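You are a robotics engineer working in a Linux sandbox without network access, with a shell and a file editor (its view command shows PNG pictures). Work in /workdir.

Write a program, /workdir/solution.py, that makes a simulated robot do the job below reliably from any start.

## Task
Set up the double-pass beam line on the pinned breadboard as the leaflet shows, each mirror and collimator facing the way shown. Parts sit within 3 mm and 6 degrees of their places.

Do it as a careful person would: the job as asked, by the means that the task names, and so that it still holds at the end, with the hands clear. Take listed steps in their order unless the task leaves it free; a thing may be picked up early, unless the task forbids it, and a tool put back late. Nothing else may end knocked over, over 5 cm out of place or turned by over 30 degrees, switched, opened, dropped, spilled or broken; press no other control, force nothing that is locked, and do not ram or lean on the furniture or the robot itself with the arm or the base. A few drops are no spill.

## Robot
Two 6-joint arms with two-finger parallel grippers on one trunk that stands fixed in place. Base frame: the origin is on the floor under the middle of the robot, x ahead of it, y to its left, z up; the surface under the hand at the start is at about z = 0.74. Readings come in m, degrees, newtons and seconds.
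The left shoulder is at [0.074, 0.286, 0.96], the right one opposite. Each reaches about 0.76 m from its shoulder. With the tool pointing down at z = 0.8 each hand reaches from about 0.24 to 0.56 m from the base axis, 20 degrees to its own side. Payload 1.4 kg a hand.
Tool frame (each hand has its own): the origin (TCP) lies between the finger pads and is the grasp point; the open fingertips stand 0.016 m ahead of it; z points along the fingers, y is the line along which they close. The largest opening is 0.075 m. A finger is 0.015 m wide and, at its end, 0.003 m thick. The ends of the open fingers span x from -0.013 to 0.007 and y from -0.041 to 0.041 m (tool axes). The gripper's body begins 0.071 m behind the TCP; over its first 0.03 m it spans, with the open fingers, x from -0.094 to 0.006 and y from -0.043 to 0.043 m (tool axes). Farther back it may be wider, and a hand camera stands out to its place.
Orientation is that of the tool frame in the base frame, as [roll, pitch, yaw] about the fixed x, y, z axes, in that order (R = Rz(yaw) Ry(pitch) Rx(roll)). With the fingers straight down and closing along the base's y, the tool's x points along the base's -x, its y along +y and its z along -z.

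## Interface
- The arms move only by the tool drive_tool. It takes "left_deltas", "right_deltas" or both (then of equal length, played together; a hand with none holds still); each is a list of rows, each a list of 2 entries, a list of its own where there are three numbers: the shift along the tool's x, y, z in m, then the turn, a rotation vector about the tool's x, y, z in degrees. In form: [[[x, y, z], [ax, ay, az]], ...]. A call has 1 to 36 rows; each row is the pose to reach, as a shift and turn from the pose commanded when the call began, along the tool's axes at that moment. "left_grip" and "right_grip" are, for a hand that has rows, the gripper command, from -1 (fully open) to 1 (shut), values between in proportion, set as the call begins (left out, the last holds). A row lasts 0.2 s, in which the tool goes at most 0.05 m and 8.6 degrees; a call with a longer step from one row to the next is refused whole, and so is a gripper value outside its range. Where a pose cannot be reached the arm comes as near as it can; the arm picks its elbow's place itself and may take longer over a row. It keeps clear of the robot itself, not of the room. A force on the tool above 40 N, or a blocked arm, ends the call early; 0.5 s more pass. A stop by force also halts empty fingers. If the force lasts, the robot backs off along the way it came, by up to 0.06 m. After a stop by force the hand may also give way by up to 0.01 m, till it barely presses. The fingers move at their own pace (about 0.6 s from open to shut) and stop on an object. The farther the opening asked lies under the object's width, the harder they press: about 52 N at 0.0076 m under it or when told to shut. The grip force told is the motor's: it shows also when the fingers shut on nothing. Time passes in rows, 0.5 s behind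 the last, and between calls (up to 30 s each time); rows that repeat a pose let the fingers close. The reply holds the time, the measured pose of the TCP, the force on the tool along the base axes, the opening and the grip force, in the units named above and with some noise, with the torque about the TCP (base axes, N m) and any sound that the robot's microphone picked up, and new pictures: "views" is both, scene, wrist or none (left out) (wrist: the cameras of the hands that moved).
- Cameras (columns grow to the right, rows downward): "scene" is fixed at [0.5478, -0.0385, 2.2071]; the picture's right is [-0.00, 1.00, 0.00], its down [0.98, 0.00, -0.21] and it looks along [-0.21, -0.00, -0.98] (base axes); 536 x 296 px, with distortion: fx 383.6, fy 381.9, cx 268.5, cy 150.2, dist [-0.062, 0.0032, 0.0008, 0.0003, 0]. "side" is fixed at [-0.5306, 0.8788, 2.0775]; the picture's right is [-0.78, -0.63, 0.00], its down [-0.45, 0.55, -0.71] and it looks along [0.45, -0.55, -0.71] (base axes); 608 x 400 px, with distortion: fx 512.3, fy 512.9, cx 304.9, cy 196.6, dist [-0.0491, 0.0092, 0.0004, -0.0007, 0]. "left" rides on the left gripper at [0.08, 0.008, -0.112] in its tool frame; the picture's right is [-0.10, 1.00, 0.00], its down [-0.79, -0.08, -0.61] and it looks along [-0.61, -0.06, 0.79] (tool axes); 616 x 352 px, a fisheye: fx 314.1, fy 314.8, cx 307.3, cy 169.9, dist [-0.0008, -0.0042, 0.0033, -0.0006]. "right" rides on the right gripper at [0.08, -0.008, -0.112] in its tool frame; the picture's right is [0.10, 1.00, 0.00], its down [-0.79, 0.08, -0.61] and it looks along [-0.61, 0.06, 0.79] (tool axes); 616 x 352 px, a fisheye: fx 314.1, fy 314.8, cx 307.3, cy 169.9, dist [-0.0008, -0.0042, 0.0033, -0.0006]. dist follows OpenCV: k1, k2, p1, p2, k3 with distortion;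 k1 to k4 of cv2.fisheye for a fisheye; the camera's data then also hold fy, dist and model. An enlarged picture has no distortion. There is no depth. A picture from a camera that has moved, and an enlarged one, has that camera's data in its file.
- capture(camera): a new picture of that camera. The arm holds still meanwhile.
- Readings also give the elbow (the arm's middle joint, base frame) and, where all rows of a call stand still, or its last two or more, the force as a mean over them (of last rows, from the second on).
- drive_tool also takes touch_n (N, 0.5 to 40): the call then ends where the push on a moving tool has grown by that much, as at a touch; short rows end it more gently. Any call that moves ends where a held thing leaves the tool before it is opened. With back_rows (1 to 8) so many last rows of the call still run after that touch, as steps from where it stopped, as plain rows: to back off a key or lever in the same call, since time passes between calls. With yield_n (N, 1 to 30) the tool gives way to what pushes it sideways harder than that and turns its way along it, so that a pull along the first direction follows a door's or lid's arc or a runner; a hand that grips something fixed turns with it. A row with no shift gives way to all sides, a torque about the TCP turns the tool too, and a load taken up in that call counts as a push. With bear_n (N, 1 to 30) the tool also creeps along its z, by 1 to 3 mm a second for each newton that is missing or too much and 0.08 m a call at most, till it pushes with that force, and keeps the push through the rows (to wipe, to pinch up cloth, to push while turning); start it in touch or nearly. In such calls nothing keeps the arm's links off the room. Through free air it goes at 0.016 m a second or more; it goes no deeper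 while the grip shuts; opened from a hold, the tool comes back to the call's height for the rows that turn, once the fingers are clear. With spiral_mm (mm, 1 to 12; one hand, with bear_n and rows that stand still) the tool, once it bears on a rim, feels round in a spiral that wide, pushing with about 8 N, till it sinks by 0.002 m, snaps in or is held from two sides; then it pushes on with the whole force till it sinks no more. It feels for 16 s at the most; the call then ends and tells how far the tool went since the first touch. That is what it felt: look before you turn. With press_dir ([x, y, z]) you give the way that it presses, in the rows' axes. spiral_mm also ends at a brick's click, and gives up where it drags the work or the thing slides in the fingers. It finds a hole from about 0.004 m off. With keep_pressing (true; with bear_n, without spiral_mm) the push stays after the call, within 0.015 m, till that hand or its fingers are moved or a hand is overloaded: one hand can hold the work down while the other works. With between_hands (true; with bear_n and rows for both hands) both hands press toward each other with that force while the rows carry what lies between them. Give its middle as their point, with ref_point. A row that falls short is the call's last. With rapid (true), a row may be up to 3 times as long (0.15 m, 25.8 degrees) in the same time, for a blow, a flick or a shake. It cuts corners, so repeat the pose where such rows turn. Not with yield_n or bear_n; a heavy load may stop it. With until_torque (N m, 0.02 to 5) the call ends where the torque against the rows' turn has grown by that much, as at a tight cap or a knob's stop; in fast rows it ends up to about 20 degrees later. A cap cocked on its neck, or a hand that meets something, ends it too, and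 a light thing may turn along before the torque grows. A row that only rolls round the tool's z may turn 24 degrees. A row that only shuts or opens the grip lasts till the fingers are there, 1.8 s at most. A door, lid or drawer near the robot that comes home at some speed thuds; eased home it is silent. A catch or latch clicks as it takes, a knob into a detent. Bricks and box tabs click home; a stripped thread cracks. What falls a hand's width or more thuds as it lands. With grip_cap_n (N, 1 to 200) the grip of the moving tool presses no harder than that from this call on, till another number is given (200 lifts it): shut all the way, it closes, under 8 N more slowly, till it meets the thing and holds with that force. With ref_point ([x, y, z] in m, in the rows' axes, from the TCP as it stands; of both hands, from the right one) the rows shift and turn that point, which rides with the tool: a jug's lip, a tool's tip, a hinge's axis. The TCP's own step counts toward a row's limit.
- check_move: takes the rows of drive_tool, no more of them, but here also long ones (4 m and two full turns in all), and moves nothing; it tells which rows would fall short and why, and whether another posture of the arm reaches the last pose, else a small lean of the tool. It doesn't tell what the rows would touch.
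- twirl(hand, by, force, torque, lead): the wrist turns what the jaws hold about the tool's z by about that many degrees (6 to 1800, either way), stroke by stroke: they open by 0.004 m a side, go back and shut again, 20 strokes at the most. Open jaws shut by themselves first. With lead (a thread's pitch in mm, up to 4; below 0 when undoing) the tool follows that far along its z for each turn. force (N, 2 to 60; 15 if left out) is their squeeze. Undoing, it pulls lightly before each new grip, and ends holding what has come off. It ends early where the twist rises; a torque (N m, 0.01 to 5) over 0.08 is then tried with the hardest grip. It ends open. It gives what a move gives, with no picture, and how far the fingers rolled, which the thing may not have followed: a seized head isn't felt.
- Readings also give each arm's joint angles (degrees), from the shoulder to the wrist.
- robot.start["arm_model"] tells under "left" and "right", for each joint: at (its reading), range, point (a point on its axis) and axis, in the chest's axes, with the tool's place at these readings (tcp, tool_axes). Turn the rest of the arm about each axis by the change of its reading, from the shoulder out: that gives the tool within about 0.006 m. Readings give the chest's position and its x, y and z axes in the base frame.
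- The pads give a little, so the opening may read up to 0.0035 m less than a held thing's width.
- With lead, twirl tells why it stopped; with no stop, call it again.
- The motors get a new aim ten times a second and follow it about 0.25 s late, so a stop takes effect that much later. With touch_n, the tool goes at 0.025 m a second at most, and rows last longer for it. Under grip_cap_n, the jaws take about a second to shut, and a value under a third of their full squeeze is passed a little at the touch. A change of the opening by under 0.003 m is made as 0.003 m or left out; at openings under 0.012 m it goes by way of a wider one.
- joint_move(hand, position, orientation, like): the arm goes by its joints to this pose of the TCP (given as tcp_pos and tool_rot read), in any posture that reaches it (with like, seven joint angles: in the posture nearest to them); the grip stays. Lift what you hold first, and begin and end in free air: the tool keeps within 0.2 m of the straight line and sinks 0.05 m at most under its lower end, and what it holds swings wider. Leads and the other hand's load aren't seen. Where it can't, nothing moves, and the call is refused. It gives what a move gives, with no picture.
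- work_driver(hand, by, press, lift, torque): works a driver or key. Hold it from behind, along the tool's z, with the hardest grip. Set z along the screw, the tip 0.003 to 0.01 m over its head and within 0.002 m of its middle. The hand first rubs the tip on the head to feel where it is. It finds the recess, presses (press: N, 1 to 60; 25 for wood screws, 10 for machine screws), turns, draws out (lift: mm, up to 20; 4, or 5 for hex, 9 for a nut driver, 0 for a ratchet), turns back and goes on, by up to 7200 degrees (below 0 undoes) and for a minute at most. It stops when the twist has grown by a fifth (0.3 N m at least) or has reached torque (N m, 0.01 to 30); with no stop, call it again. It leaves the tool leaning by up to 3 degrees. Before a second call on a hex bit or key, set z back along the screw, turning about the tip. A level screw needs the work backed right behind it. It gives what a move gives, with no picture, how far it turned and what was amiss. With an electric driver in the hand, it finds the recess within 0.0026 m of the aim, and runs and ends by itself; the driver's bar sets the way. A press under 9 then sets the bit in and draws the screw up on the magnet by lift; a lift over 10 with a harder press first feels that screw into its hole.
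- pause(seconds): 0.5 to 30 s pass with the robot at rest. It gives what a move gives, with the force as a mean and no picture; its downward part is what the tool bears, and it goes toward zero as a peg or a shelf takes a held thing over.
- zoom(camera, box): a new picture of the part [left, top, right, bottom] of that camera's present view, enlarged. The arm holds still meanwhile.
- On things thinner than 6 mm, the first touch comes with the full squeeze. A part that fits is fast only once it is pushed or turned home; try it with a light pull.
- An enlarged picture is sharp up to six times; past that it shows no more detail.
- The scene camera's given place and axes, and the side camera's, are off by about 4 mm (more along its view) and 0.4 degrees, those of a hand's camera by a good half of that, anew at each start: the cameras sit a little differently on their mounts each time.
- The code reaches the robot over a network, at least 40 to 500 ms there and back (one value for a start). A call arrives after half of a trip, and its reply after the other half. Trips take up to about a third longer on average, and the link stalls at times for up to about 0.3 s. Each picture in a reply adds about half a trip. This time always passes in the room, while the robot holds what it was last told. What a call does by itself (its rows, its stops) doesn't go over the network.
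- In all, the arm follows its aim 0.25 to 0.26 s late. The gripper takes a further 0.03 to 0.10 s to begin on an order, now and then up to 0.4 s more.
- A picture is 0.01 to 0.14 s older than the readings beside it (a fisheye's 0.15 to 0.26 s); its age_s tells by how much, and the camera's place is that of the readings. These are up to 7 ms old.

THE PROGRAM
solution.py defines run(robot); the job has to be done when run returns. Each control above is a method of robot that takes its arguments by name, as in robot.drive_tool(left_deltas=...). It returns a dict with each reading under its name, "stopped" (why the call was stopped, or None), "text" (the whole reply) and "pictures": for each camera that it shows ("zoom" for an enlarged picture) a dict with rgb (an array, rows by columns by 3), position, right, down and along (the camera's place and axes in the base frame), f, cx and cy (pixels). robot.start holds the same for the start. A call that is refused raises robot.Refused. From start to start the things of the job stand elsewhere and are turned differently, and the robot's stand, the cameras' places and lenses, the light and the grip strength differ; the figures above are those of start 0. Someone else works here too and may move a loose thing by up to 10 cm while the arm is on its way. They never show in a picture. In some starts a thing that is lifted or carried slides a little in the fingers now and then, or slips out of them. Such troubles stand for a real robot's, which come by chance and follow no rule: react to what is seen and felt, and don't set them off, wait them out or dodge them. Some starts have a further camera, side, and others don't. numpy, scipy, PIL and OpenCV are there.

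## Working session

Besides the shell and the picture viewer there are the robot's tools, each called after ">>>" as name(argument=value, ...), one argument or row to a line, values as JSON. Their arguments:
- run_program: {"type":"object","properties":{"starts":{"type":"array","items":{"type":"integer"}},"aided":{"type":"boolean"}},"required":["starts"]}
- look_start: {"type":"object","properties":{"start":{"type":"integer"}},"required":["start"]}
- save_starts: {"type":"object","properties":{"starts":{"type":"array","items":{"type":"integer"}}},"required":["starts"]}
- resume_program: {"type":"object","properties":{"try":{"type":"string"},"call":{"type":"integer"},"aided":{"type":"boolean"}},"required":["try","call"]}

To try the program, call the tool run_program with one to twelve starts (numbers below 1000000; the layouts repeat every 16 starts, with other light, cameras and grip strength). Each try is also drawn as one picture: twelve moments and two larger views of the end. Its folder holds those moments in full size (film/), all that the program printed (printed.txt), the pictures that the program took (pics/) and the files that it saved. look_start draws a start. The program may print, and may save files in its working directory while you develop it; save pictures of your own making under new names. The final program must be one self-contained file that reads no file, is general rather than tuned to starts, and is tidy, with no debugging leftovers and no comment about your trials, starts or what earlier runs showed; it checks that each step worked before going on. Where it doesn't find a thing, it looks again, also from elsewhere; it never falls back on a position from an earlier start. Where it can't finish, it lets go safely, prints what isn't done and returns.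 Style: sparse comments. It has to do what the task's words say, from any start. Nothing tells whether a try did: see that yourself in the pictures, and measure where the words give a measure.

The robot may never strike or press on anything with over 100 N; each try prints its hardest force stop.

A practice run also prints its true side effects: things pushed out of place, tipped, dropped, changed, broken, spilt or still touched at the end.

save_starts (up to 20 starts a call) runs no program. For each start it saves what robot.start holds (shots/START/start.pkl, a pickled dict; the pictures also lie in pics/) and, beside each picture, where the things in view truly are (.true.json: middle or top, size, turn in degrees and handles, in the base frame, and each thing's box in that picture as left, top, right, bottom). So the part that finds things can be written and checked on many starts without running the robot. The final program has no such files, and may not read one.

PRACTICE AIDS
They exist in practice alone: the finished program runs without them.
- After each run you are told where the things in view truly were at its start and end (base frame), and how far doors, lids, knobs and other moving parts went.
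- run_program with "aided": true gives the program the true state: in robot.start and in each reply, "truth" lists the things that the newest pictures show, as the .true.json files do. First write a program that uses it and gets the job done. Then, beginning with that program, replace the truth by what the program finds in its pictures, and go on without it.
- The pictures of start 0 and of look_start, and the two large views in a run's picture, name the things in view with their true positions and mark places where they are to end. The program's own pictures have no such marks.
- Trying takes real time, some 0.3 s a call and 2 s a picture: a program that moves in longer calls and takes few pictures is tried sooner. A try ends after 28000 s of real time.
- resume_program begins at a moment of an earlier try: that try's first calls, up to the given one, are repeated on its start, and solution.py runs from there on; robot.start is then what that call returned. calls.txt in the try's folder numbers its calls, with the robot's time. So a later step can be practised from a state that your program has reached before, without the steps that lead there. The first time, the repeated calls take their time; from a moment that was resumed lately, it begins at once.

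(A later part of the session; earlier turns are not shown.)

```bash
cd /workdir && cat src/p3* src/p4a*
```

```text
# ---------------------------------------------------------------- the arms

UPPER_ARM, FOREARM, FOREARM_RISE, WRIST = 264.0, 245.0, 60.0, 74.0
TOOL = pose([[0, 0, 1], [0, 1, 0], [-1, 0, 0]], (166.3, 0, -44))
JOINT_LOW = np.array([-110, -45, 2, -88, 20, -118.0])
JOINT_HIGH = np.array([110, 118, 170, 88, 160, 118.0])
LINK_MASSES = [(1, 1.4, (0, 0, 132)), (2, 1.0, (122, 0, 30)), (3, 0.45, (37, 0, 0)), (4, 0.35, (0, 0, 0)),
               (5, 0.7, (76, 0, -19))]
FINGERTIP = (0, 0, 16.0)
# Fine moves use the shoulder and two wrist joints alone. Three joints bear the arm's weight.
STEERED, LOADED = np.array([[0, 1, 0, 1, 1, 0], [0, 1, 1, 1, 0, 0]], bool)
# Calibration: joint offsets, sag per N m, gear play, the camera's mount, the arm's stand.
CAL_START = np.r_[np.zeros(6), 0, 0.04, 0.1, 0.3, 0.3, 0.3, -0.26, -0.07, -0.05, -0.05, -0.15, -0.1, np.zeros(12)]
CAL_SPREAD = np.r_[[2.5] * 6, 0.01, 0.05, 0.1, 0.3, 0.4, 0.4, [0.1] * 6, 2.5, 2.5, 2.5, 0.25, 0.25, 0.25,
                   40, 40, 8, 0.7, 0.7, 3]


def links(side, q):
    """The frames after each joint, in the robot's frame."""
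    q = np.asarray(q, float)
    steps = [shift(60, 300 * side, 960) @ turn('z', -side * q[..., 0]),
             shift(20) @ turn('y', q[..., 1]),
             shift(z=UPPER_ARM) @ turn('y', q[..., 2] - 90),
             shift(FOREARM, 0, FOREARM_RISE) @ turn('y', q[..., 3]),
             shift(WRIST) @ turn('z', side * (q[..., 4] - 90)),
             turn('x', -side * q[..., 5])]
    for k in range(1, 6):
        steps[k] = steps[k - 1] @ steps[k]
    return steps


def forward(side, q):
    return links(side, q)[5] @ TOOL


def backward(side, T):
    """Joint angles for tool poses, and how much further the arm could stretch."""
    x, z = T[..., :3, 0], T[..., :3, 2]
    w = (T @ inv(TOOL))[..., :3, 3] - (60, 300 * side, 960)
    out = unit(w * (1, 1, 0))
    across = np.cross((0, 0, 1), out)
    sideways = (z * across).sum(-1)
    ahead = unit(z - sideways[..., None] * across)
    w = w - 20 * out - WRIST * ahead
    r, h = (w * out).sum(-1), w[..., 2]
    d, fore = np.hypot(r, h), np.hypot(FOREARM, FOREARM_RISE)
    shoulder = np.pi / 2 - np.arctan2(h, r) - np.arccos(
        np.clip((UPPER_ARM ** 2 + d * d - fore ** 2) / (2 * UPPER_ARM * d), -1, 1))
    elbow = np.arctan2(FOREARM_RISE, FOREARM) + np.arccos(
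        np.clip((d * d - UPPER_ARM ** 2 - fore ** 2) / (2 * UPPER_ARM * fore), -1, 1))
    pitch = np.arctan2(-ahead[..., 2], (ahead * out).sum(-1))
    x0 = np.cross(across, ahead)
    q = [-side * np.arctan2(out[..., 1], out[..., 0]), shoulder, elbow, pitch - shoulder - elbow + np.pi / 2,
         np.pi / 2 + side * np.arcsin(np.clip(sideways, -1, 1)),
         -side * np.arctan2((x * np.cross(z, x0)).sum(-1), (x * x0).sum(-1))]
    return np.stack(q, -1) / RAD, UPPER_ARM + fore - d


def gravity_torque(side, q):
    frames = links(side, q)
    axes = [0 * frames[0][..., :3, 2]] + [F[..., :3, 1] for F in frames[1:4]] + [
        side * frames[4][..., :3, 2], -side * frames[5][..., :3, 0]]
    torque = np.zeros(np.shape(q))
    for k, mass, place in LINK_MASSES:
        centre = (frames[k] @ np.r_[place, 1.0])[..., :3]
        for j in range(1, k + 1):
            lever = (centre - frames[j][..., :3, 3]) / 1000
            torque[..., j] += (axes[j] * np.cross(lever, (0, 0, -9.81 * mass))).sum(-1)
    return torque


def picture_pose(picture):
    u, _, vt = np.linalg.svd(np.array([picture['right'], picture['down'], picture['along']], float).T)
    return pose(u @ vt, np.array(picture['position']) * 1000)


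class Arm:
    """One arm, steered joint by joint so that the joints' friction can be allowed for."""

    def __init__(self, robot, name, stand):
        self.robot, self.name, self.stand, self.load = robot, name, stand, None
        self.side = 1 if name == 'left' else -1
        self.cal, self.cal_cov, self.sightings = CAL_START.copy(), np.diag(CAL_SPREAD ** 2), []
        # How far the command must lead a joint that moves up (first row) or down.
        self.lead = np.array([[0.65, 1.4, 0.8, 1.2, 1.15, 0.9], [-0.65, -2.3, -1.0, -1.1, -1.15, -0.9]])
        self.ways = np.eye(6)[STEERED]
        self.lens = robot.start['pictures'][name]
        self.mount = inv(self.read_pose(robot.start)) @ picture_pose(self.lens)
        self.command, self.stopped = backward(self.side, self.read_pose(robot.start))[0], False
        self.take(robot.start)

    def read_pose(self, reply):
        R = Rotation.from_euler('xyz', reply[self.name + '_tool_rot'], degrees=True).as_matrix()
        return pose(R, np.array(reply[self.name + '_tcp_pos']) * 1000)

    def take(self, reply):
        """Notes a reply; the joint angles and the tool's pose, both rounded, refine each other."""
        self.opening, self.angles = reply[self.name + '_width'] * 1000, reply[self.name + '_joint angles']
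        q, steps = np.delete(self.angles, 2), np.vstack([np.zeros(6), 0.01 * np.eye(6)])
        off = untwist(inv(self.read_pose(reply)) @ forward(self.side, q + steps)) * (0.4, 0.4, 0.4, 0.8, 0.8, 0.8)
        J = (off[1:] - off[0]) / 0.01
        self.read = q - np.linalg.solve(J @ J.T + np.eye(6), J @ off[0])
        self.strain = np.tanh((self.command - self.read) / 0.4)

    @property
    def q(self):
        return self.read + self.cal[12:18] * self.strain

    def tool(self, q=None, cal=None):
        """Where the tool truly is at these joint angles."""
        q, cal = self.q if q is None else q, self.cal if cal is None else cal
        true = q + cal[:6] + cal[6:12] * gravity_torque(self.side, q)
        return twist(cal[24:]) @ self.stand @ forward(self.side, true)

    @property
    def eye(self):
        return self.mount @ twist(self.cal[18:24])

    def solve(self, T):
        """Joint angles that truly bring the tool to T, and the room left to the arm's limits."""
        true, stretch = backward(self.side, inv(twist(self.cal[24:]) @ self.stand) @ T)
        q = true - self.cal[:6]
        for _ in range(2):
            q = true - self.cal[:6] - self.cal[6:12] * gravity_torque(self.side, q)
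        return q, np.minimum(self.room(q), stretch)

    @staticmethod
    def room(q):
        bend = (q[..., 2] * RAD - np.arctan2(FOREARM_RISE, FOREARM)).clip(0)
        stretch = (UPPER_ARM + np.hypot(FOREARM, FOREARM_RISE)) * (1 - np.cos(bend / 2))
        return np.minimum(stretch, 1.5 * np.minimum(q - JOINT_LOW, JOINT_HIGH - q).min(-1))

    def board_errors(self, cal, sightings):
        read, strain, seen = (np.array([s[k] for s in sightings]) for k in range(3))
        return untwist(self.tool(read + cal[12:18] * strain, cal) @ self.mount @ twist(cal[18:24]) @ seen)

    def board_slopes(self, sightings):
        errors = self.board_errors(self.cal, sightings)
        steps = np.eye(len(self.cal)) * 1e-3
        return errors, np.stack([self.board_errors(self.cal + s, sightings) - errors for s in steps], -1) / 1e-3

    def board_doubt(self):
        """Covariance of the board's pose as this arm would see it now."""
        J = self.board_slopes([(self.read, self.strain, inv(self.tool() @ self.eye))])[1][0]
        return J @ self.cal_cov @ J.T + J[:, :6] @ J[:, :6].T * 0.15 ** 2

    def learn(self, seen, cov):
        """Calibrates the arm anew with one more sighting of the board (its pose in the camera's frame)."""
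        self.sightings.append((self.read, self.strain, seen, cov))
        for _ in range(3):
            errors, J = self.board_slopes(self.sightings)
            noise = np.array([s[3] for s in self.sightings]) + J[..., :6] @ J[..., :6].transpose(0, 2, 1) * 0.05 ** 2
            W = inv(noise + spread(0.2, 0.2, 0.2, 0.03, 0.03, 0.03))
            misfit = np.einsum('ni,nij,nj->n', errors, W, errors)
            W /= (1 + misfit / max(20, 3 * np.median(misfit)))[:, None, None]
            JW = J.transpose(0, 2, 1) @ W
            self.cal_cov = inv((JW @ J).sum(0) + np.diag(CAL_SPREAD ** -2))
            pull = (JW @ errors[..., None]).sum(0)[:, 0] + (self.cal - CAL_START) / CAL_SPREAD ** 2
            self.cal = self.cal - self.cal_cov @ pull

    def call(self, control, **arguments):
        try:
            reply = getattr(self.robot, control)(**arguments)
        except self.robot.Refused as refusal:
            raise Trouble(f'a move of the {self.name} arm was refused: {refusal}')
        return reply

    def jump(self, q):
        """An absolute move in free air; afterwards the commanded pose is known."""
        T = forward(self.side, q)
        reply = self.call('joint_move', hand=self.name, position=(T[:3, 3] / 1000).tolist(), like=list(self.angles),
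                          orientation=Rotation.from_matrix(T[:3, :3]).as_euler('xyz', degrees=True).tolist())
        self.command, self.stopped = np.array(q, float), False
        self.take(reply)

    def rows_needed(self, start, end, length, angle):
        poses = forward(self.side, np.linspace(start, end, 9))
        steps = 8 * untwist(inv(poses[:-1]) @ poses[1:])
        return int(max(norm(steps[:, :3]).max() / length, norm(steps[:, 3:]).max() / angle)) + 1

    def send(self, commands, opening=None):
        rows = [self.command]
        for q in np.clip(commands, JOINT_LOW + 0.3, JOINT_HIGH - 0.3):
            rows += list(np.linspace(rows[-1], q, self.rows_needed(rows[-1], q, 48, 8.2) + 1)[1:])
        grip = {} if opening is None else {self.name + '_grip': float(np.clip(1 - opening / 37.5, -1, 1))}
        for first in range(1, len(rows), 36):
            batch = np.array(rows[first:first + 36])
            deltas = untwist(inv(forward(self.side, self.command)) @ forward(self.side, batch))
            deltas = [[(d[:3] / 1000).tolist(), d[3:].tolist()] for d in deltas]
            reply = self.call('drive_tool', **{self.name + '_deltas': deltas}, **grip)
            self.command = batch[-1]
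            self.take(reply)
            if reply['stopped'] or 'out of reach' in reply['text']:
                self.command, self.stopped = self.read, True
                raise Trouble(f'the {self.name} arm was stopped: {reply["stopped"] or "out of reach"}')

    def follow(self, path, opening=None, gain=0.0):
        """Moves through joint angles, a row each. A joint's command leads it, and slackens at the end.
        With a gain, the leads are corrected by where the joints came to rest."""
        commands, last, lead, way = [], self.q, self.command - self.q, np.zeros(6)
        for q in path:
            way = np.where(abs(q - last) > 0.004, np.sign(q - last), way)
            new = np.where(way == 0, lead, np.where(way > 0, *self.lead))
            if np.any(new != lead):
                commands.append(last + new)
            commands.append(q + new)
            last, lead = q, new
        slack = np.where(way == 0, lead, np.where(LOADED, self.lead.mean(0), 0.75 * lead))
        self.send(commands + [commands[-1]] * 3 + [last + slack], opening)
        self.lead -= gain * np.clip(self.q - last, -1, 1) * [way > 0, way < 0]
        self.lead = np.clip(self.lead, [[0.2], [-4]], [[3], [-0.2]])

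    def glide(self, path, joints=STEERED, gain=0.0):
        """A fine move. The parked elbow gives a little as the shoulder turns; by how much is learnt."""
        start = self.q
        self.follow(np.where(joints, path, start), gain=gain)
        change = self.q - start
        if gain and abs(change[1]) > 3:
            self.ways[0, 2] += 0.3 * (np.clip(change[2] / change[1], -0.1, 0.1) - self.ways[0, 2])

    def line(self, start, end, pace=1.0):
        """A smooth joint-space path."""
        n = max(self.rows_needed(start, end, 28 * pace, 5 * pace) + 1, 4)
        return list(start + (end - start) * (0.5 - 0.5 * np.cos(np.pi * np.arange(1, n + 1) / n))[:, None])

    def steer(self, q, point, goal, count=3):
        """Joint angles near these that bring a point of the tool to the goal by a fine move."""
        ways = self.ways[:count]
        for _ in range(4):
            here, *moved = apply_each(self.tool(np.vstack([q, q + 0.1 * ways])), np.array([point]))[:, 0]
            q = q + np.linalg.lstsq((moved - here).T / 0.1, goal - here, rcond=0.06)[0] @ ways
        return q

    def above(self, q, height, point=FINGERTIP):
        return self.steer(q, point, apply(self.tool(q), point) + (0, 0, height), 2)

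    def swung(self, q, height, point):
        """Joint angles that hold the point higher by the shoulder alone, on an arc."""
        step = 0.5 * self.ways[0]
        return q + step * height / (apply(self.tool(q + step), point)[2] - apply(self.tool(q), point)[2])

    def lower(self, q, height, point=FINGERTIP):
        """Goes to above these joint angles and brings a point of the tool straight down to its place there."""
        self.follow(self.line(self.q, self.above(q, height, point)), gain=0.25)
        self.reach(point, apply(self.tool(q), point))

    def reach(self, point, goal):
        self.glide(self.line(self.q, self.steer(self.q, point, goal), 0.35), gain=0.5)

    def home_in(self, point, goal, tolerance, height=0):
        """Nudges the steered joints until the point is at the goal, or a swing of that height short of it."""
        for attempt in range(10):
            q = self.swung(self.steer(self.q, point, goal), height, point)
            off = abs(q - self.q) > np.multiply(tolerance, 1 + attempt / 8) @ np.eye(6)[STEERED]
            if not off[STEERED].any() or abs(q - self.q).max() > 4:
                break
            self.glide(self.line(self.q, q), off & STEERED, 0.35)
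        return not off[STEERED].any()

    def rise(self, height):
        self.glide(self.line(self.q, self.above(self.q, height), 0.4))

    def holds(self, width):
        return max(width - 4.5, 1.5) < self.opening < width + 2

    def grip(self, opening):
        self.send([self.command] * 2, opening)

    def look(self, size, point=None):
        """An enlarged picture, size px wide, round a point or else ahead of the fingers."""
        camera, lens = self.tool() @ self.eye, self.lens
        shape = np.array(lens['rgb'].shape[1::-1])
        centre = np.array([lens['cx'], 0])
        if point is not None:
            ray = unit(apply(inv(camera), point))
            centre = (lens['cx'], lens['cy']) + lens['f'] * np.arccos(ray[2]) * unit(ray[:2])
        corner = np.clip(centre - size / 2, 0, shape - size).round().astype(int)
        picture = self.robot.zoom(camera=self.name, box=[*corner.tolist(), *(corner + size).tolist()])
        margin = 1.5 + 1.5 * np.sqrt(self.cal_cov[18:21, 18:21].diagonal().max())
        return View(picture['pictures']['zoom'], camera, self.covers(margin)[:3])

    def covers(self, margin):
        T = self.tool()
        limbs = zip(LIMBS, T @ inv(forward(self.side, self.q)) @ np.array(links(self.side, self.q)[1:4]))
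        return [(body, T @ at, margin) for body, at in hand_bodies(self.opening) + [(CAMERA, np.eye(4))]] + [
            (body, at, margin) for body, at in limbs]


# ---------------------------------------------------------------- seeing

class View:
    def __init__(self, picture, camera, hand):
        self.rgb, self.f, self.middle = picture['rgb'], picture['f'], np.array([picture['cx'], picture['cy']])
        self.camera, self.hand = camera, hand
        self.size = np.array(self.rgb.shape[1::-1])
        self.image = cv2.GaussianBlur(np.sqrt(self.rgb.astype(np.float32) / 255 + 0.02), (0, 0), 0.8)
        self.grain = 1.3 * np.percentile(norm(self.image[::4, 2::4][:, :99] - self.image[::4, ::4][:, :99]), 30) / 2

    @property
    def eye(self):
        return self.camera[:3, 3]

    @cached_property
    def white(self):
        """The bench's colour."""
        colours = self.rgb[::4, ::4].reshape(-1, 3).astype(np.float32)
        light = colours.min(1)
        low, high = np.percentile(light, (65, 90))
        return np.median(colours[(light >= low) & (light <= high)], 0) + 1

    def move(self, T):
        self.camera, self.hand = T @ self.camera, [(body, T @ at, margin) for body, at, margin in self.hand]

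    def pixels(self, P):
        C = apply(inv(self.camera), P)
        return self.middle + self.f * C[..., :2] / np.maximum(C[..., 2:], 1)

    def on_level(self, u, z):
        """The points at height z that show at these pixels."""
        ray = np.insert((u - self.middle) / self.f, 2, 1, -1) @ self.camera[:3, :3].T
        return self.eye + ray * (z - self.eye[2]) / np.minimum(ray[..., 2:], -0.05)

    def scale(self, point):
        return self.f / max(apply(inv(self.camera), point)[2], 30)

    def shows(self, P, covers=(), border=5):
        u = self.pixels(P)
        inside = ((u > border) & (u < self.size - 1 - border)).all(1)
        inside[inside] = ~hidden(P[inside], self.eye, list(covers) + self.hand)
        return inside

    def sample(self, u, image=None):
        u = np.asarray(u, np.float32)
        return cv2.remap(self.image if image is None else image, u[..., 0], u[..., 1], cv2.INTER_LINEAR,
                         borderMode=cv2.BORDER_REPLICATE)

    def edges_of(self, body, T, covers=()):
        P, D, kind = body.seen_edges(apply(inv(T), self.eye))
        keep = self.shows(apply(T, P), covers)
        return P[keep], D[keep], kind[keep]

    def edge_offsets(self, T, edges, reach):
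        """How far the picture's edges lie from a body's, how clear they are, and the slopes by its pose."""
        P, D, kind = edges
        u = self.pixels(apply(T, P))
        along = unit(self.pixels(apply(T, P + 0.1 * D)) - u)
        across = np.c_[-along[:, 1], along[:, 0]]
        reach = int(np.ceil(reach)) + 1
        line = u[:, None] + np.arange(-reach - 4, reach + 5)[:, None] * across[:, None]
        lanes = np.array([self.sample(line + k * along[:, None]) for k in (-2, 0, 2)])
        profile = lanes.mean(0)
        step = norm(profile[:, 5:-3] - profile[:, 3:-5]) / 2
        red = profile[..., 0]
        if reach > 9:
            red = np.where(kind[:, None] == Body.RED_LINE, red - profile[..., 1], red)
        ridge = np.maximum(red[:, 4:-4] - np.maximum(red[:, :-8], red[:, 8:]), 0) + 0.3 * (
            red[:, 4:-4] - (red[:, 3:-5] + red[:, 5:-3]) / 2)
        response = np.where(kind[:, None] >= Body.LINE, np.where(ridge > 0.015, ridge / 2.5, 0), step)
        inner, offsets = response[:, 1:-1], np.arange(1 - reach, reach)
        merit = (np.minimum(inner, 0.03) + 0.15 * inner) * np.exp(-(offsets / reach) ** 2)
        merit *= (inner >= response[:, :-2]) & (inner >= response[:, 2:]) & (inner > self.grain)
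        rows, best = np.arange(len(u)), merit.argmax(1)
        low, peak, high = (response[rows, best + k] for k in range(3))
        offset = offsets[best] + np.clip(0.5 * (low - high) / np.minimum(low - 2 * peak + high, -1e-9), -0.5, 0.5)
        askew = norm(lanes[2, rows, best + 5] - lanes[0, rows, best + 5]) / 4
        weight = np.clip((peak - 1.5 * askew - self.grain) / 0.02, 0, 1) * (merit[rows, best] > 0)
        seen = inv(self.camera) @ T
        C = apply(seen, P)
        slope = np.c_[across, -(across * C[:, :2]).sum(1) / C[:, 2]] * (self.f / C[:, 2:]) @ seen[:3, :3]
        return offset, weight, np.c_[slope, np.cross(P, slope) * RAD]


class Fit:
    """The pose of a body that best explains the edges in a view."""

    def __init__(self, view, body, start, doubt, reaches, covers=(), expected=None):
        self.T, self.score, self.count, self.cov = start, 0.0, 0, doubt
        expected, prior = start if expected is None else expected, inv(doubt)
        for k, reach in enumerate(reaches):
            if k % 3 == 0:
                edges = view.edges_of(body, self.T, covers)
            fine = ((edges[2] == Body.LINE) & (reach > 9)) | ((edges[2] == Body.CREASE) & (reach > 6))
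            used = [column[~fine] for column in edges]
            if len(used[0]) < 12:
                self.score = 0.0
                return
            offset, weight, J = view.edge_offsets(self.T, used, reach)
            trust = np.where(used[2] == Body.CREASE, 0.4, 1.0)
            x, strayed = np.zeros(6), untwist(inv(expected) @ self.T)
            for _ in range(4):
                w = trust * weight / (1 + ((offset - J @ x) / max(0.6, 0.3 * reach)) ** 2) ** 2 / max(1, reach / 2) ** 2
                information = J.T @ (J * w[:, None])
                x = np.linalg.solve(information + prior, J.T @ (w * offset) - prior @ strayed)
            self.T = self.T @ twist(x)
            self.cov = inv(information + np.eye(6) * 1e-4)
            self.support = np.sqrt(weight) * np.exp(-0.5 * ((offset - J @ x) / 1.1) ** 2)
            self.score, self.count, self.edges = np.average(self.support, weights=trust), len(offset), used


def narrowing(reach):
    reaches = [2, 2]
    while reaches[0] < reach:
        reaches.insert(0, reaches[0] * 1.4)
    return reaches


def board_guesses(view, span):
    """Poses within span of the origin where a dark plate with red lines shows."""
    cell, half = 3.0, np.array([105, 219])
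    axes = [np.arange(-n, n + 1) * cell for n in ((half + span) // cell).astype(int)]
    P = np.stack([*np.meshgrid(*axes, indexing='ij'), np.zeros((len(axes[0]), len(axes[1])))], -1)
    valid = view.shows(P.reshape(-1, 3)).reshape(P.shape[:2])
    colour = view.sample(view.pixels(P))
    dark = np.clip((0.8 - colour.mean(2) / np.percentile(view.image, 80)) / 0.08, -1, 1) * valid
    redness = view.image[..., 0] - view.image[..., 1]
    redness = cv2.dilate(cv2.morphologyEx(redness, cv2.MORPH_TOPHAT, np.ones((7, 7))), np.ones((5, 5)))
    red = np.clip(view.sample(view.pixels(P), redness) / 0.05 - 0.4, 0, 1) * (dark > 0)
    x, y = np.meshgrid(*[np.arange(-n, n + 1) * cell for n in half // cell], indexing='ij')
    found = []
    for yaw in range(-12, 13, 3) if span > 100 else (-3, 0, 3):
        u, v, _ = np.moveaxis(apply(turn('z', -yaw), np.stack([x, y, 0 * x], -1)), -1, 0)
        outside = np.maximum(abs(u) - 79, abs(v) - 194)
        plate = np.where(outside < 0, 0.4 + 0.6 * (outside > -20), -1.0 * (outside < 20))
        beam = sum(np.exp(-(np.maximum(abs(u - (a[0] + b[0]) / 2) - abs(a[0] - b[0]) / 2, 0) ** 2 + np.maximum(
            abs(v - (a[1] + b[1]) / 2) - abs(a[1] - b[1]) / 2, 0) ** 2) / 50) for a, b in BEAM)
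        match = sum(cv2.matchTemplate(a.astype(np.float32), b.astype(np.float32), cv2.TM_CCORR)
                    for a, b in ((dark, plate), (red, 6 * beam)))
        i, j = np.unravel_index(match.argmax(), match.shape)
        centre = (np.array([i, j]) - (np.array(match.shape) - 1) / 2) * cell
        found.append((match[i, j], shift(*centre) @ turn('z', yaw)))
    return [T for _, T in sorted(found, key=lambda f: -f[0])[:2]]


def fit_board(view, doubt, covers=()):
    """The board's fit in a view, or None."""
    def attempt(start, reach):
        fit = Fit(view, BOARD, start, doubt, narrowing(reach * view.scale(start[:3, 3])), covers)
        if not fit.score:
            return []
        _, directions, kinds = fit.edges
        lines = [fit.support[(kinds == Body.LINE) & (abs(directions[:, k]) > 0.9)] for k in (0, 1)]
        return [fit] if all(len(line) > 8 and line.mean() > 0.45 for line in lines) else []

    sure = np.sqrt(doubt.diagonal()[:3].sum())
    fits = attempt(np.eye(4), 2 * sure + 2) if sure < 6 else []
    if not fits or fits[0].score < 0.75:
        for start, reach in product(board_guesses(view, 50), (6, 14)):
            fits += attempt(start, reach)
    return max(fits, key=lambda fit: fit.score, default=None)


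class Overhead:
    """The fixed camera above the bench."""

    def __init__(self, robot, arms):
        self.robot, self.arms, self.lens = robot, arms, robot.start['pictures']['scene']
        self.stand = arms[0].stand

    def look(self, point, width):
        """An enlarged picture of a square of the bench."""
        C = apply(inv(self.stand @ picture_pose(self.lens)), point)
        shape = np.array(self.lens['rgb'].shape[1::-1])
        size = (shape * min(width * self.lens['f'] / C[2] / shape[1], 1)).astype(int)
        centre = (self.lens['cx'], self.lens['cy']) + self.lens['f'] * C[:2] / C[2]
        corner = np.clip(centre - size / 2, 0, shape - size).round().astype(int)
        picture = self.robot.zoom(camera='scene', box=[*corner.tolist(), *(corner + size).tolist()])['pictures']['zoom']
        return View(picture, self.stand @ picture_pose(picture), [c for arm in self.arms for c in arm.covers(12)])
```

```bash
cd /workdir && cat src/p4b* src/p5*
```

```text
# ---------------------------------------------------------------- finding things

def paint_maps(colours):
    """How well colours, relative to the bench's, match each paint."""
    hue, saturation, value = np.moveaxis(cv2.cvtColor(np.float32(colours), cv2.COLOR_RGB2HSV), -1, 0)
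    warm = np.clip((saturation - 0.09) / 0.1, 0, 1) * np.clip((value - 0.35) / 0.15, 0, 1)
    cool = np.clip((saturation - 0.25) / 0.12, 0, 1)
    maps = [(cool if 90 < h < 330 else warm) * np.clip((22 - abs((hue - h + 180) % 360 - 180)) / 10, 0, 1)
            for h in HUES.values()]
    dull = np.clip((0.55 - saturation) / 0.2, 0, 1)
    return np.array(maps + [dull * np.clip((0.78 - value) / 0.25, 0, 1), dull * np.clip((value - 0.25) / 0.2, 0, 1)])


def gradients(image):
    gx, gy = (cv2.Sobel(image, -1, *order, scale=0.125) for order in ((1, 0), (0, 1)))
    xx, yy, xy = (gx * gx).sum(2), (gy * gy).sum(2), (gx * gy).sum(2)
    return np.sqrt(xx + yy), np.arctan2(2 * xy, xx - yy) / 2


def level_doubt(T, *sigmas):
    """A covariance given along the world's axes, in those of the pose."""
    R = np.kron(np.eye(2), T[:3, :3])
    return R.T @ spread(*sigmas) @ R


class Sighting:
    """A part fitted to a view, judged by its edges and paints; facing judges the edges that tell front from back."""

    def __init__(self, view, name, start, doubt, reach, covers=()):
        kind, scale = KINDS[name], view.scale(start[:3, 3])
        self.fit = fit = Fit(view, kind.body, start, doubt, narrowing(reach * scale), covers)
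        self.name, self.T, self.score, self.facing = name, fit.T, 0.0, 0.0
        eye = apply(inv(fit.T), view.eye)
        P, paints = kind.seen_spots(eye)
        shown = view.shows(apply(fit.T, P), covers)
        if fit.score and shown.sum() > 3:
            P, paints = apply(fit.T, P[shown]), paints[shown]
            match = paint_maps(view.sample(view.pixels(P)[None], view.rgb) / view.white)[paints, 0, range(len(P))]
            paint = min((match[paints == k].sum() + 2) / ((paints == k).sum() + 3) for k in set(paints))
            places, _, kinds = fit.edges
            weights = np.where(kinds == Body.CREASE, 0.4, 1) * np.where(places[:, 2] > 8.5, 1, 0.4)
            share = fit.count / len(kind.body.seen_edges(eye)[0])
            self.score = np.average(fit.support, weights=weights) * min(paint / 0.35, 1) * min(share / 0.35, 1)
            telling = kind.reversed_edges.query(places)[0] > 1
            self.facing = (fit.support[telling].sum() + 3) / (telling.sum() + 10)


def likelier(expected, other):
    return other if other.score > expected.score + 0.03 else expected


def recognise(view, point, stances, covers=(), span=22):
    """The best sightings of parts whose middle is near the point; stances tells for each name how it may stand."""
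    n, scale, centre = span + 48, view.scale(point), view.pixels(point)
    steps = np.arange(-n, n + 0.1, 0.5) * scale
    grid = centre + np.stack(np.meshgrid(steps, steps), -1)
    patch = view.sample(grid, cv2.GaussianBlur(view.image, (0, 0), max(0.2 * scale, 0.3)))
    strength, angle = gradients(patch)
    strength = np.clip((strength - 1.5 * np.percentile(strength, 30)) / 0.012, 0, 1)
    clues = [cv2.dilate(strength * np.cos(angle - k * np.pi / 8) ** 8, np.ones((5, 5)))[::2, ::2] for k in range(8)]
    clues = np.vstack([clues, paint_maps(view.sample(grid[::2, ::2], view.rgb) / view.white)]) - 0.4
    behind = view.on_level(grid[::6, ::6], TABLE)
    shown = view.shows(behind.reshape(-1, 3), covers).reshape(behind.shape[:2])
    clues *= cv2.resize(np.float32(shown), clues.shape[1:])
    windows = np.lib.stride_tricks.sliding_window_view(np.float32(clues), (2 * span + 1,) * 2, axis=(1, 2))
    found = []
    for name, poses in stances.items():
        kind, matches = KINDS[name], []
        for T in poses:
            middle = apply(T, kind.body.centre)
            T = shift(*(view.on_level(centre, middle[2]) - middle)) @ T
            eye = apply(inv(T), view.eye)
            P, D, _ = (column[::2] for column in kind.body.seen_edges(eye))
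            along = view.pixels(apply(T, P + D)) - view.pixels(apply(T, P))
            Q, paints = kind.seen_spots(eye)
            maps = np.r_[(np.round(np.arctan2(along[:, 0], -along[:, 1]) * 8 / np.pi) % 8).astype(int), paints + 8]
            weights = np.r_[norm(along) / scale, np.where(paints == PAINTS.index('metal'), 0.15, 0.8)]
            u = np.clip((view.pixels(apply(T, np.vstack([P, Q]))) - centre) / scale + 48, 0, 96).round().astype(int)
            merit = np.tensordot(np.float32(weights), windows[maps, u[:, 1], u[:, 0]], 1) / weights.sum() ** 0.5
            row, column = np.unravel_index(merit.argmax(), merit.shape)
            moved = view.on_level(centre + (np.array([column, row]) - span) * scale, middle[2])
            matches.append((merit.max(), name, shift(*(moved - apply(T, kind.body.centre))) @ T))
        kept = []
        for match in sorted(matches, key=lambda m: -m[0]):
            if len(kept) < 3 and all(norm(untwist(inv(other[2]) @ match[2])[3:]) > 30 for other in kept):
                kept.append(match)
        found += kept
    found.sort(key=lambda m: -m[0])
    slack = (3, 4, 4) if on_board(point, 20) else (1, 0.5, 0.5)
    sightings = [Sighting(view, name, T, level_doubt(T, 3, 3, *slack, 8), 2.5, covers)
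                 for merit, name, T in found[:6] if merit > 0.65 * found[0][0] > 0]
    strength *= cv2.resize(np.float32(shown), strength.shape) > 0.9
    for sighting in sightings:
        body, (inside, drawn) = KINDS[sighting.name].body, np.zeros((2, *strength.shape), np.uint8)
        corners, edges = (((view.pixels(apply(sighting.T, P)) - centre) / scale + n) * 2
                          for P in (body.corners, body.seen_edges(apply(inv(sighting.T), view.eye))[0]))
        cv2.fillConvexPoly(inside, cv2.convexHull(np.int32(corners)), 1)
        drawn[tuple(np.int32(edges.round().clip(0, len(drawn) - 1)).T[::-1])] = 1
        near = cv2.dilate(inside, np.ones((21, 21))) * strength ** 2
        sighting.explained = (near * (cv2.distanceTransform(1 - drawn, cv2.DIST_L2, 3) < 3.5)).sum() / (near.sum() + 50)
    return sorted(sightings, key=lambda s: -s.score * s.explained ** 0.5)


class Clutter:
    """Where a view shows something on the bench or the board that is not accounted for."""

    def __init__(self, view, covers):
        x, y = np.meshgrid(np.arange(-250, 300, 1.5), np.arange(-358, 400, 1.5), indexing='ij')
        P = np.stack([x, y, 0 * x + TABLE / 2], -1)
        plan = cv2.medianBlur(view.sample(view.pixels(P)), 5)
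        edges = cv2.dilate(np.clip(gradients(plan)[0] / 0.015 - 0.6, 0, 1), np.ones((2, 2)))[::2, ::2]
        self.view, self.points, plan = view, P[::2, ::2], plan[::2, ::2]
        outside = np.maximum(abs(x) - 79, abs(y) - 194)[::2, ::2]
        shown = view.shows(self.points.reshape(-1, 3), covers).reshape(outside.shape)
        board = shown & (outside < -7)
        self.busy = edges * (shown & (outside > 9))
        if board.any():
            self.busy[board] = np.clip(norm(plan[board] - np.median(plan[board], 0)) / 0.1 - 1, 0, 1)
        self.open = view.shows(self.points.reshape(-1, 3), border=25 * view.scale((0, 0, 0))).reshape(outside.shape)
        self.explain(covers)

    def explain(self, covers):
        busy = self.busy > 0
        self.busy[busy] *= self.view.shows(self.points[busy], [(body, T, 6) for body, T, _ in covers])

    def dismiss(self, point):
        self.open &= norm(self.points - self.view.on_level(self.view.pixels(point), TABLE / 2)) > 15

    def spot(self, least):
        density = cv2.GaussianBlur(self.busy, (0, 0), 4.5, borderType=cv2.BORDER_CONSTANT)
        density *= (density >= cv2.dilate(density, np.ones((5, 5)))) & self.open
        point = self.points[np.unravel_index(density.argmax(), density.shape)]
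        return self.view.on_level(self.view.pixels(point), TABLE + 15) if density.max() > least else None


def locate_leaflet(view):
    """The pose of the middle of the leaflet's lower edge, from its dark pictures on the white sheet; or None."""
    y, height = (a.ravel() for a in np.meshgrid(np.arange(-204.0, 205, 8), np.arange(6.0, 125, 7)))
    depth = np.max([[cv2.pointPolygonTest(np.float32(outline), p, True) for p in zip(y, height)]
                    for outline in LEAFLET_PICTURES], 0)
    weights = np.where(depth > 0, -1 / (depth > 0).sum(), 1 / (depth <= 0).sum())
    P = apply(turn('y', LEAFLET_SLOPE), np.c_[0 * y, y, height])
    light = cv2.GaussianBlur(view.image.mean(2), (0, 0), 2 * view.scale((200, 0, 50)))
    best = np.array([200.0, 0, 0])
    for span, step in (((72, 240, 21), (8, 12, 3)), ((10, 15, 4), (2, 3, 1))):
        offsets = np.array(list(product(*[np.arange(-a, a + 1, b) for a, b in zip(span, step)])))
        poses = turn('z', best[2] + offsets[:, 2])
        poses[:, :3, 3] = (best + offsets) * (1, 1, 0) + (0, 0, TABLE)
        contrast = np.concatenate([view.sample(view.pixels(apply_each(some, P)), light) @ weights
                                   for some in np.array_split(poses, 20)])
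        best = best + offsets[contrast.argmax()]
    return poses[contrast.argmax()] if contrast.max() > 0.12 else None


# ---------------------------------------------------------------- planning

CRUISE = 75.0
NOTHING = np.zeros((0, 3))
BOWS = sorted((np.array([0, -a, b, c, 0, 0]) for a in (0, 3, 7, 12, 20, 30) for b in (-12, -5, 0, 8, 20)
               for c in (-10, 0, 12)), key=norm)
ORDER = [range(len(FAR_ROW)), range(len(FAR_ROW), PINNED), range(PINNED, len(STATIONS))]


class Carry(namedtuple('Carry', 'cost arm part grasp width goal station skew', defaults=(None, 0))):
    """With a skew, the fingers come down askew and turn the part as they close."""

    @property
    def target(self):
        return turned(self.part.T, self.skew) @ self.grasp


class Bench:
    """What is known to stand where, and which moves that leaves free."""

    def __init__(self, arms):
        self.arms, self.parts, self.rack, self.mistakes = arms, [], {}, []
        self.leaflet = (leaflet_stand(600), shift(150, 0, TABLE))

    def seated(self, station):
        return next((part for part in self.parts if part.station == station), None)

    def undone(self):
        return [station for k, station in enumerate(STATIONS) if not self.seated(k)]

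    def add(self, part, least):
        """Notes a part if it was seen clearly enough, and more clearly than one too many of its kind."""
        if part.score < least or any(part.name == other.name and norm(part.middle - other.middle) < 12
                                     and part.score < other.score + 0.1 for other in self.mistakes):
            return False
        if part.name not in self.missing():
            rival = min((other for other in self.parts if other.name == part.name), key=lambda other: other.score)
            if rival.score > part.score or rival.station is not None:
                return False
            self.parts.remove(rival)
        self.parts.append(part)
        self.note_slot(part)
        return True

    def note_slot(self, part):
        if part.name in HOLDER_OF and part.T[2, 2] > 0.95 and abs(part.T[2, 3] - RACK_FLOOR) < 3 and not on_board(part.middle):
            self.rack[part.name] = shift(*part.T[:2, 3], RACK_FLOOR) @ turn('z', 90)

    def missing(self):
        names = [name for name, _ in STATIONS]
        for part in self.parts:
            names.remove(part.name)
        return sorted(set(names))

    def stances(self, name, point, tipped):
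        """How a part may stand or lie near a point."""
        kind, level = KINDS[name], shift(z=2 if on_board(point, 5) else TABLE)
        if name in HOLDER_OF:
            poses = [shift(z=8 if on_board(point) else RACK_FLOOR) @ turn('z', -90)]
        else:
            poses = list(level @ turn('z', np.arange(0, 180 if kind.twofold else 360, 12)))
        if tipped:
            poses += [T for rest in kind.rests for T in level @ turn('z', np.arange(0, 360, 12)) @ rest]
        return poses

    def bodies(self, *skipped):
        return [(part.kind.body, part.T) for part in self.parts if part not in skipped] + [
            (RACK_POSTS, T) for T in self.rack.values()]

    def covers(self, *skipped):
        return [(body, T, 1.5) for body, T in self.bodies(*skipped)]

    def gap(self, arm, angles, points):
        """How far points of the tool stay from the furniture and the robot's trunk at these joint angles."""
        P, (stand, where) = apply_each(arm.tool(angles), points), self.leaflet
        gaps = [FIXTURES.distance(P), stand.distance(apply(inv(where), P)) - 5,
                TRUNK.distance(apply_each(forward(arm.side, angles), points))]
        return np.min(gaps, 0).min(-1)

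    def hover(self, T, load=NOTHING):
        """How far to rise from a tool pose before moving sideways."""
        return max(CRUISE - apply(T, np.vstack([hand_points(40), load]))[:, 2].min(), 20)

    def spare(self, arm, part, where, grasp, width, skew=0, slack=0):
        """How much wider than the part the hand can open at a grasp; 0 if it does not fit there."""
        T = turned(where, skew) @ grasp
        q, room = arm.solve(T)
        top = arm.above(q, self.hover(T) + 15)
        if min(room, arm.room(top)) < 3 - slack:
            return 0
        others = [apply(at, body.skin) for body, at in self.bodies(part) if norm(at[:3, 3] - T[:3, 3]) < 220]
        clouds = [(apply(inv(T), np.vstack(others + [NOTHING])), 3.5), (apply(inv(T) @ where, part.kind.body.skin), 1.5)]
        down = -300 * T[2, :3]
        for spare in (32, 24) if skew else (16, 12, 8):
            opening = round(width + spare)
            hand = hand_bodies(opening) + [(CAMERA, np.eye(4))]
            if self.gap(arm, np.array([q, top]), hand_points(opening)).min() > 0.5 - slack and not any(
                    body.blocks(P - at[:3, 3], P - at[:3, 3] + down, margin - slack).any()
                    for body, at in hand for P, margin in clouds):
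                return spare
        return 0

    def tightness(self, *args):
        spare = self.spare(*args)
        return max(16 - spare, 0) ** 2 / 80 if spare else np.inf

    def strain(self, arm, poses):
        """A cost for working at tool poses; infinite out of reach."""
        q, room = arm.solve(poses)
        lean, outward = np.arcsin(-poses[..., 2, 0]) / RAD, 180 - q[..., 1:4].sum(-1)
        cost = ((lean - 10) / 40) ** 2 + 3 * np.maximum(1 - room / 28, 0) ** 2 + np.maximum(outward - 40, 0) / 8
        return np.where((room > 6) & (poses[..., 2, 2] < -0.45), cost, np.inf)

    def cheapest(self, carries, tries):
        """The best of these carries whose hand fits where it lets go."""
        best = None
        for carry in sorted(carries, key=lambda carry: carry.cost)[:tries]:
            if best and carry.cost >= best.cost:
                break
            cost = carry.cost + self.tightness(carry.arm, carry.part, carry.goal, carry.grasp, carry.width)
            if cost < (best.cost if best else np.inf):
                best = carry._replace(cost=cost)
        return best

    def usable(self, part, places, skew=0):
        """For each arm, the costs of all grasps at the best of these places."""
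        grasps, widths, _ = part.grasps
        costs = {}
        for arm in self.arms:
            cost = np.array([self.strain(arm, turned(where, skew) @ grasps) for where in places])
            for i, k in np.argwhere(np.isfinite(cost)):
                cost[i, k] += self.tightness(arm, part, places[i], grasps[k], widths[k], skew)
            costs[arm] = cost.min(0)
        return costs

    def direct(self, part, station):
        grasps, widths, prices = part.grasps
        carries = []
        for arm, goal in product(self.arms, self.goals(station)):
            cost = prices + 0.5 * self.strain(arm, part.T @ grasps) + self.strain(arm, goal @ grasps)
            for k in np.argsort(cost)[:20]:
                if np.isfinite(cost[k]):
                    total = cost[k] + self.tightness(arm, part, part.T, grasps[k], widths[k]) + part.dislike(arm, grasps[k])
                    carries += [Carry(total, arm, part, grasps[k], widths[k], goal, station)] * int(np.isfinite(total))
        return self.cheapest(carries, 80)

    def free_spots(self, part):
        """Upright poses on the open bench or, for a frame, in empty slots, with a cost for each."""
        spots = np.array(list(product(range(-200, 131, 15), range(-310, 341, 15), [TABLE])), float)
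        gap = np.minimum(np.maximum(abs(spots[:, 0]) - 79, abs(spots[:, 1]) - 194),
                         self.leaflet[0].distance(apply(inv(self.leaflet[1]), spots)) - 30)
        for body, T in self.bodies(part):
            gap = np.minimum(gap, norm((spots - apply(T, body.centre))[:, :2]) - (45 if body is RACK_POSTS else 25))
        order = np.argsort(-gap)
        spots = thin_out(np.c_[spots, gap][order][gap[order] > 42] * (1, 1, 0, 1e-3), 55)
        found = [(shift(x, y, TABLE) @ R, max(65 - gap * 1e3, 0) / 40) for x, y, _, gap in spots
                 for R in turn('z', np.arange(0, 180 if part.kind.twofold else 360, 22.5))]
        if part.name in HOLDER_OF:
            frames = [other.T[:3, 3] for other in self.parts if other.name in HOLDER_OF]
            found = [(T, cost + 5) for T, cost in found] + [
                (T @ turn('z', yaw), 0) for _, T in self.slots() for yaw in (0, 180)
                if norm(np.array(frames) - T[:3, 3]).min() > 15]
        return np.reshape([T for T, _ in found], (-1, 4, 4)), np.array([cost for _, cost in found])

    def slots(self):
        """What can take a frame, and where the frame then stands."""
        return [(part, part.T @ shift(z=8)) for part in self.parts if part.name == 'holder' and part.station is not None]

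    def detour(self, part, station):
        """The first of two or more carries, to a spot on the bench from which the station is easier."""
        spots, crowding = self.free_spots(part)
        upright = Part(part.name, np.eye(4))
        grasps, _, prices = upright.grasps
        onward = np.full(len(spots), 20.0)
        self.parts.remove(part)
        for arm, cost in self.usable(upright, self.goals(station)).items():
            for k in np.flatnonzero(np.isfinite(cost)):
                onward = np.minimum(onward, cost[k] + prices[k] + self.strain(arm, spots @ grasps[k]))
        self.parts.append(part)
        way = norm(spots[:, :2, 3] - part.T[:2, 3]) + norm(spots[:, :2, 3] - STATIONS[station][1][:2, 3])
        grasps, widths, prices = part.grasps
        for skews in ((0,), (15, -15), (30, -30)):
            carries = []
            for skew in skews:
                for arm, cost in self.usable(part, [part.T], skew).items():
                    for k in np.flatnonzero(np.isfinite(cost)):
                        total = 0.5 * (cost[k] + prices[k] + self.strain(arm, spots @ grasps[k]))
                        total += onward + crowding + way / 600 + part.dislike(arm, grasps[k])
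                        carries += [Carry(total[i], arm, part, grasps[k], widths[k], spots[i], None, skew)
                                    for i in np.argsort(total)[:25] if np.isfinite(total[i])]
            if best := self.cheapest(carries, 200):
                return best

    def walled_in(self, part):
        """Whether the part would be hard to get at with the board filled."""
        ghosts = [Part(*STATIONS[k]) for k in range(PINNED) if not self.seated(k)]
        self.parts += ghosts
        costs = self.usable(part, [part.T])
        del self.parts[len(self.parts) - len(ghosts):]
        return min(cost.min(initial=np.inf) for cost in costs.values()) > 3

    def next_carry(self):
        """Parts behind the board come forward first; then the far row, the near row and the frames go on."""
        loose = [part for part in self.parts if part.station is None and part.carries < 10]
        wanted = [[(part, k) for k in group for part in loose if part.name == STATIONS[k][0] and not self.seated(k)
                   and (k < PINNED or self.seated(HOLDER_OF[part.name]))] for group in ORDER]
        for part, station in dict(wanted[0] + wanted[1]).items():
            if part.middle[0] > 60 and not part.carries and self.walled_in(part):
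                if carry := self.detour(part, station):
                    return carry
        for pairs in wanted:
            carries = [self.direct(*pair) for pair in pairs]
            best = min(filter(None, carries), key=lambda carry: carry.cost, default=None)
            if pairs and pairs is wanted[-1]:
                hardest = max(range(len(pairs)), key=lambda k: carries[k].cost if carries[k] else np.inf)
                best = carries[hardest] or self.detour(*pairs[hardest]) or best
            if best and best.cost > 4 and best.station is not None:
                other = self.detour(best.part, best.station)
                return other if other and other.cost + 1 < best.cost else best
            if best := best or next(filter(None, (self.detour(*pair) for pair in pairs)), None):
                return best

    def goals(self, station):
        name, T = STATIONS[station]
        return [T, T @ turn('z', 180)] if KINDS[name].twofold else [T]
```

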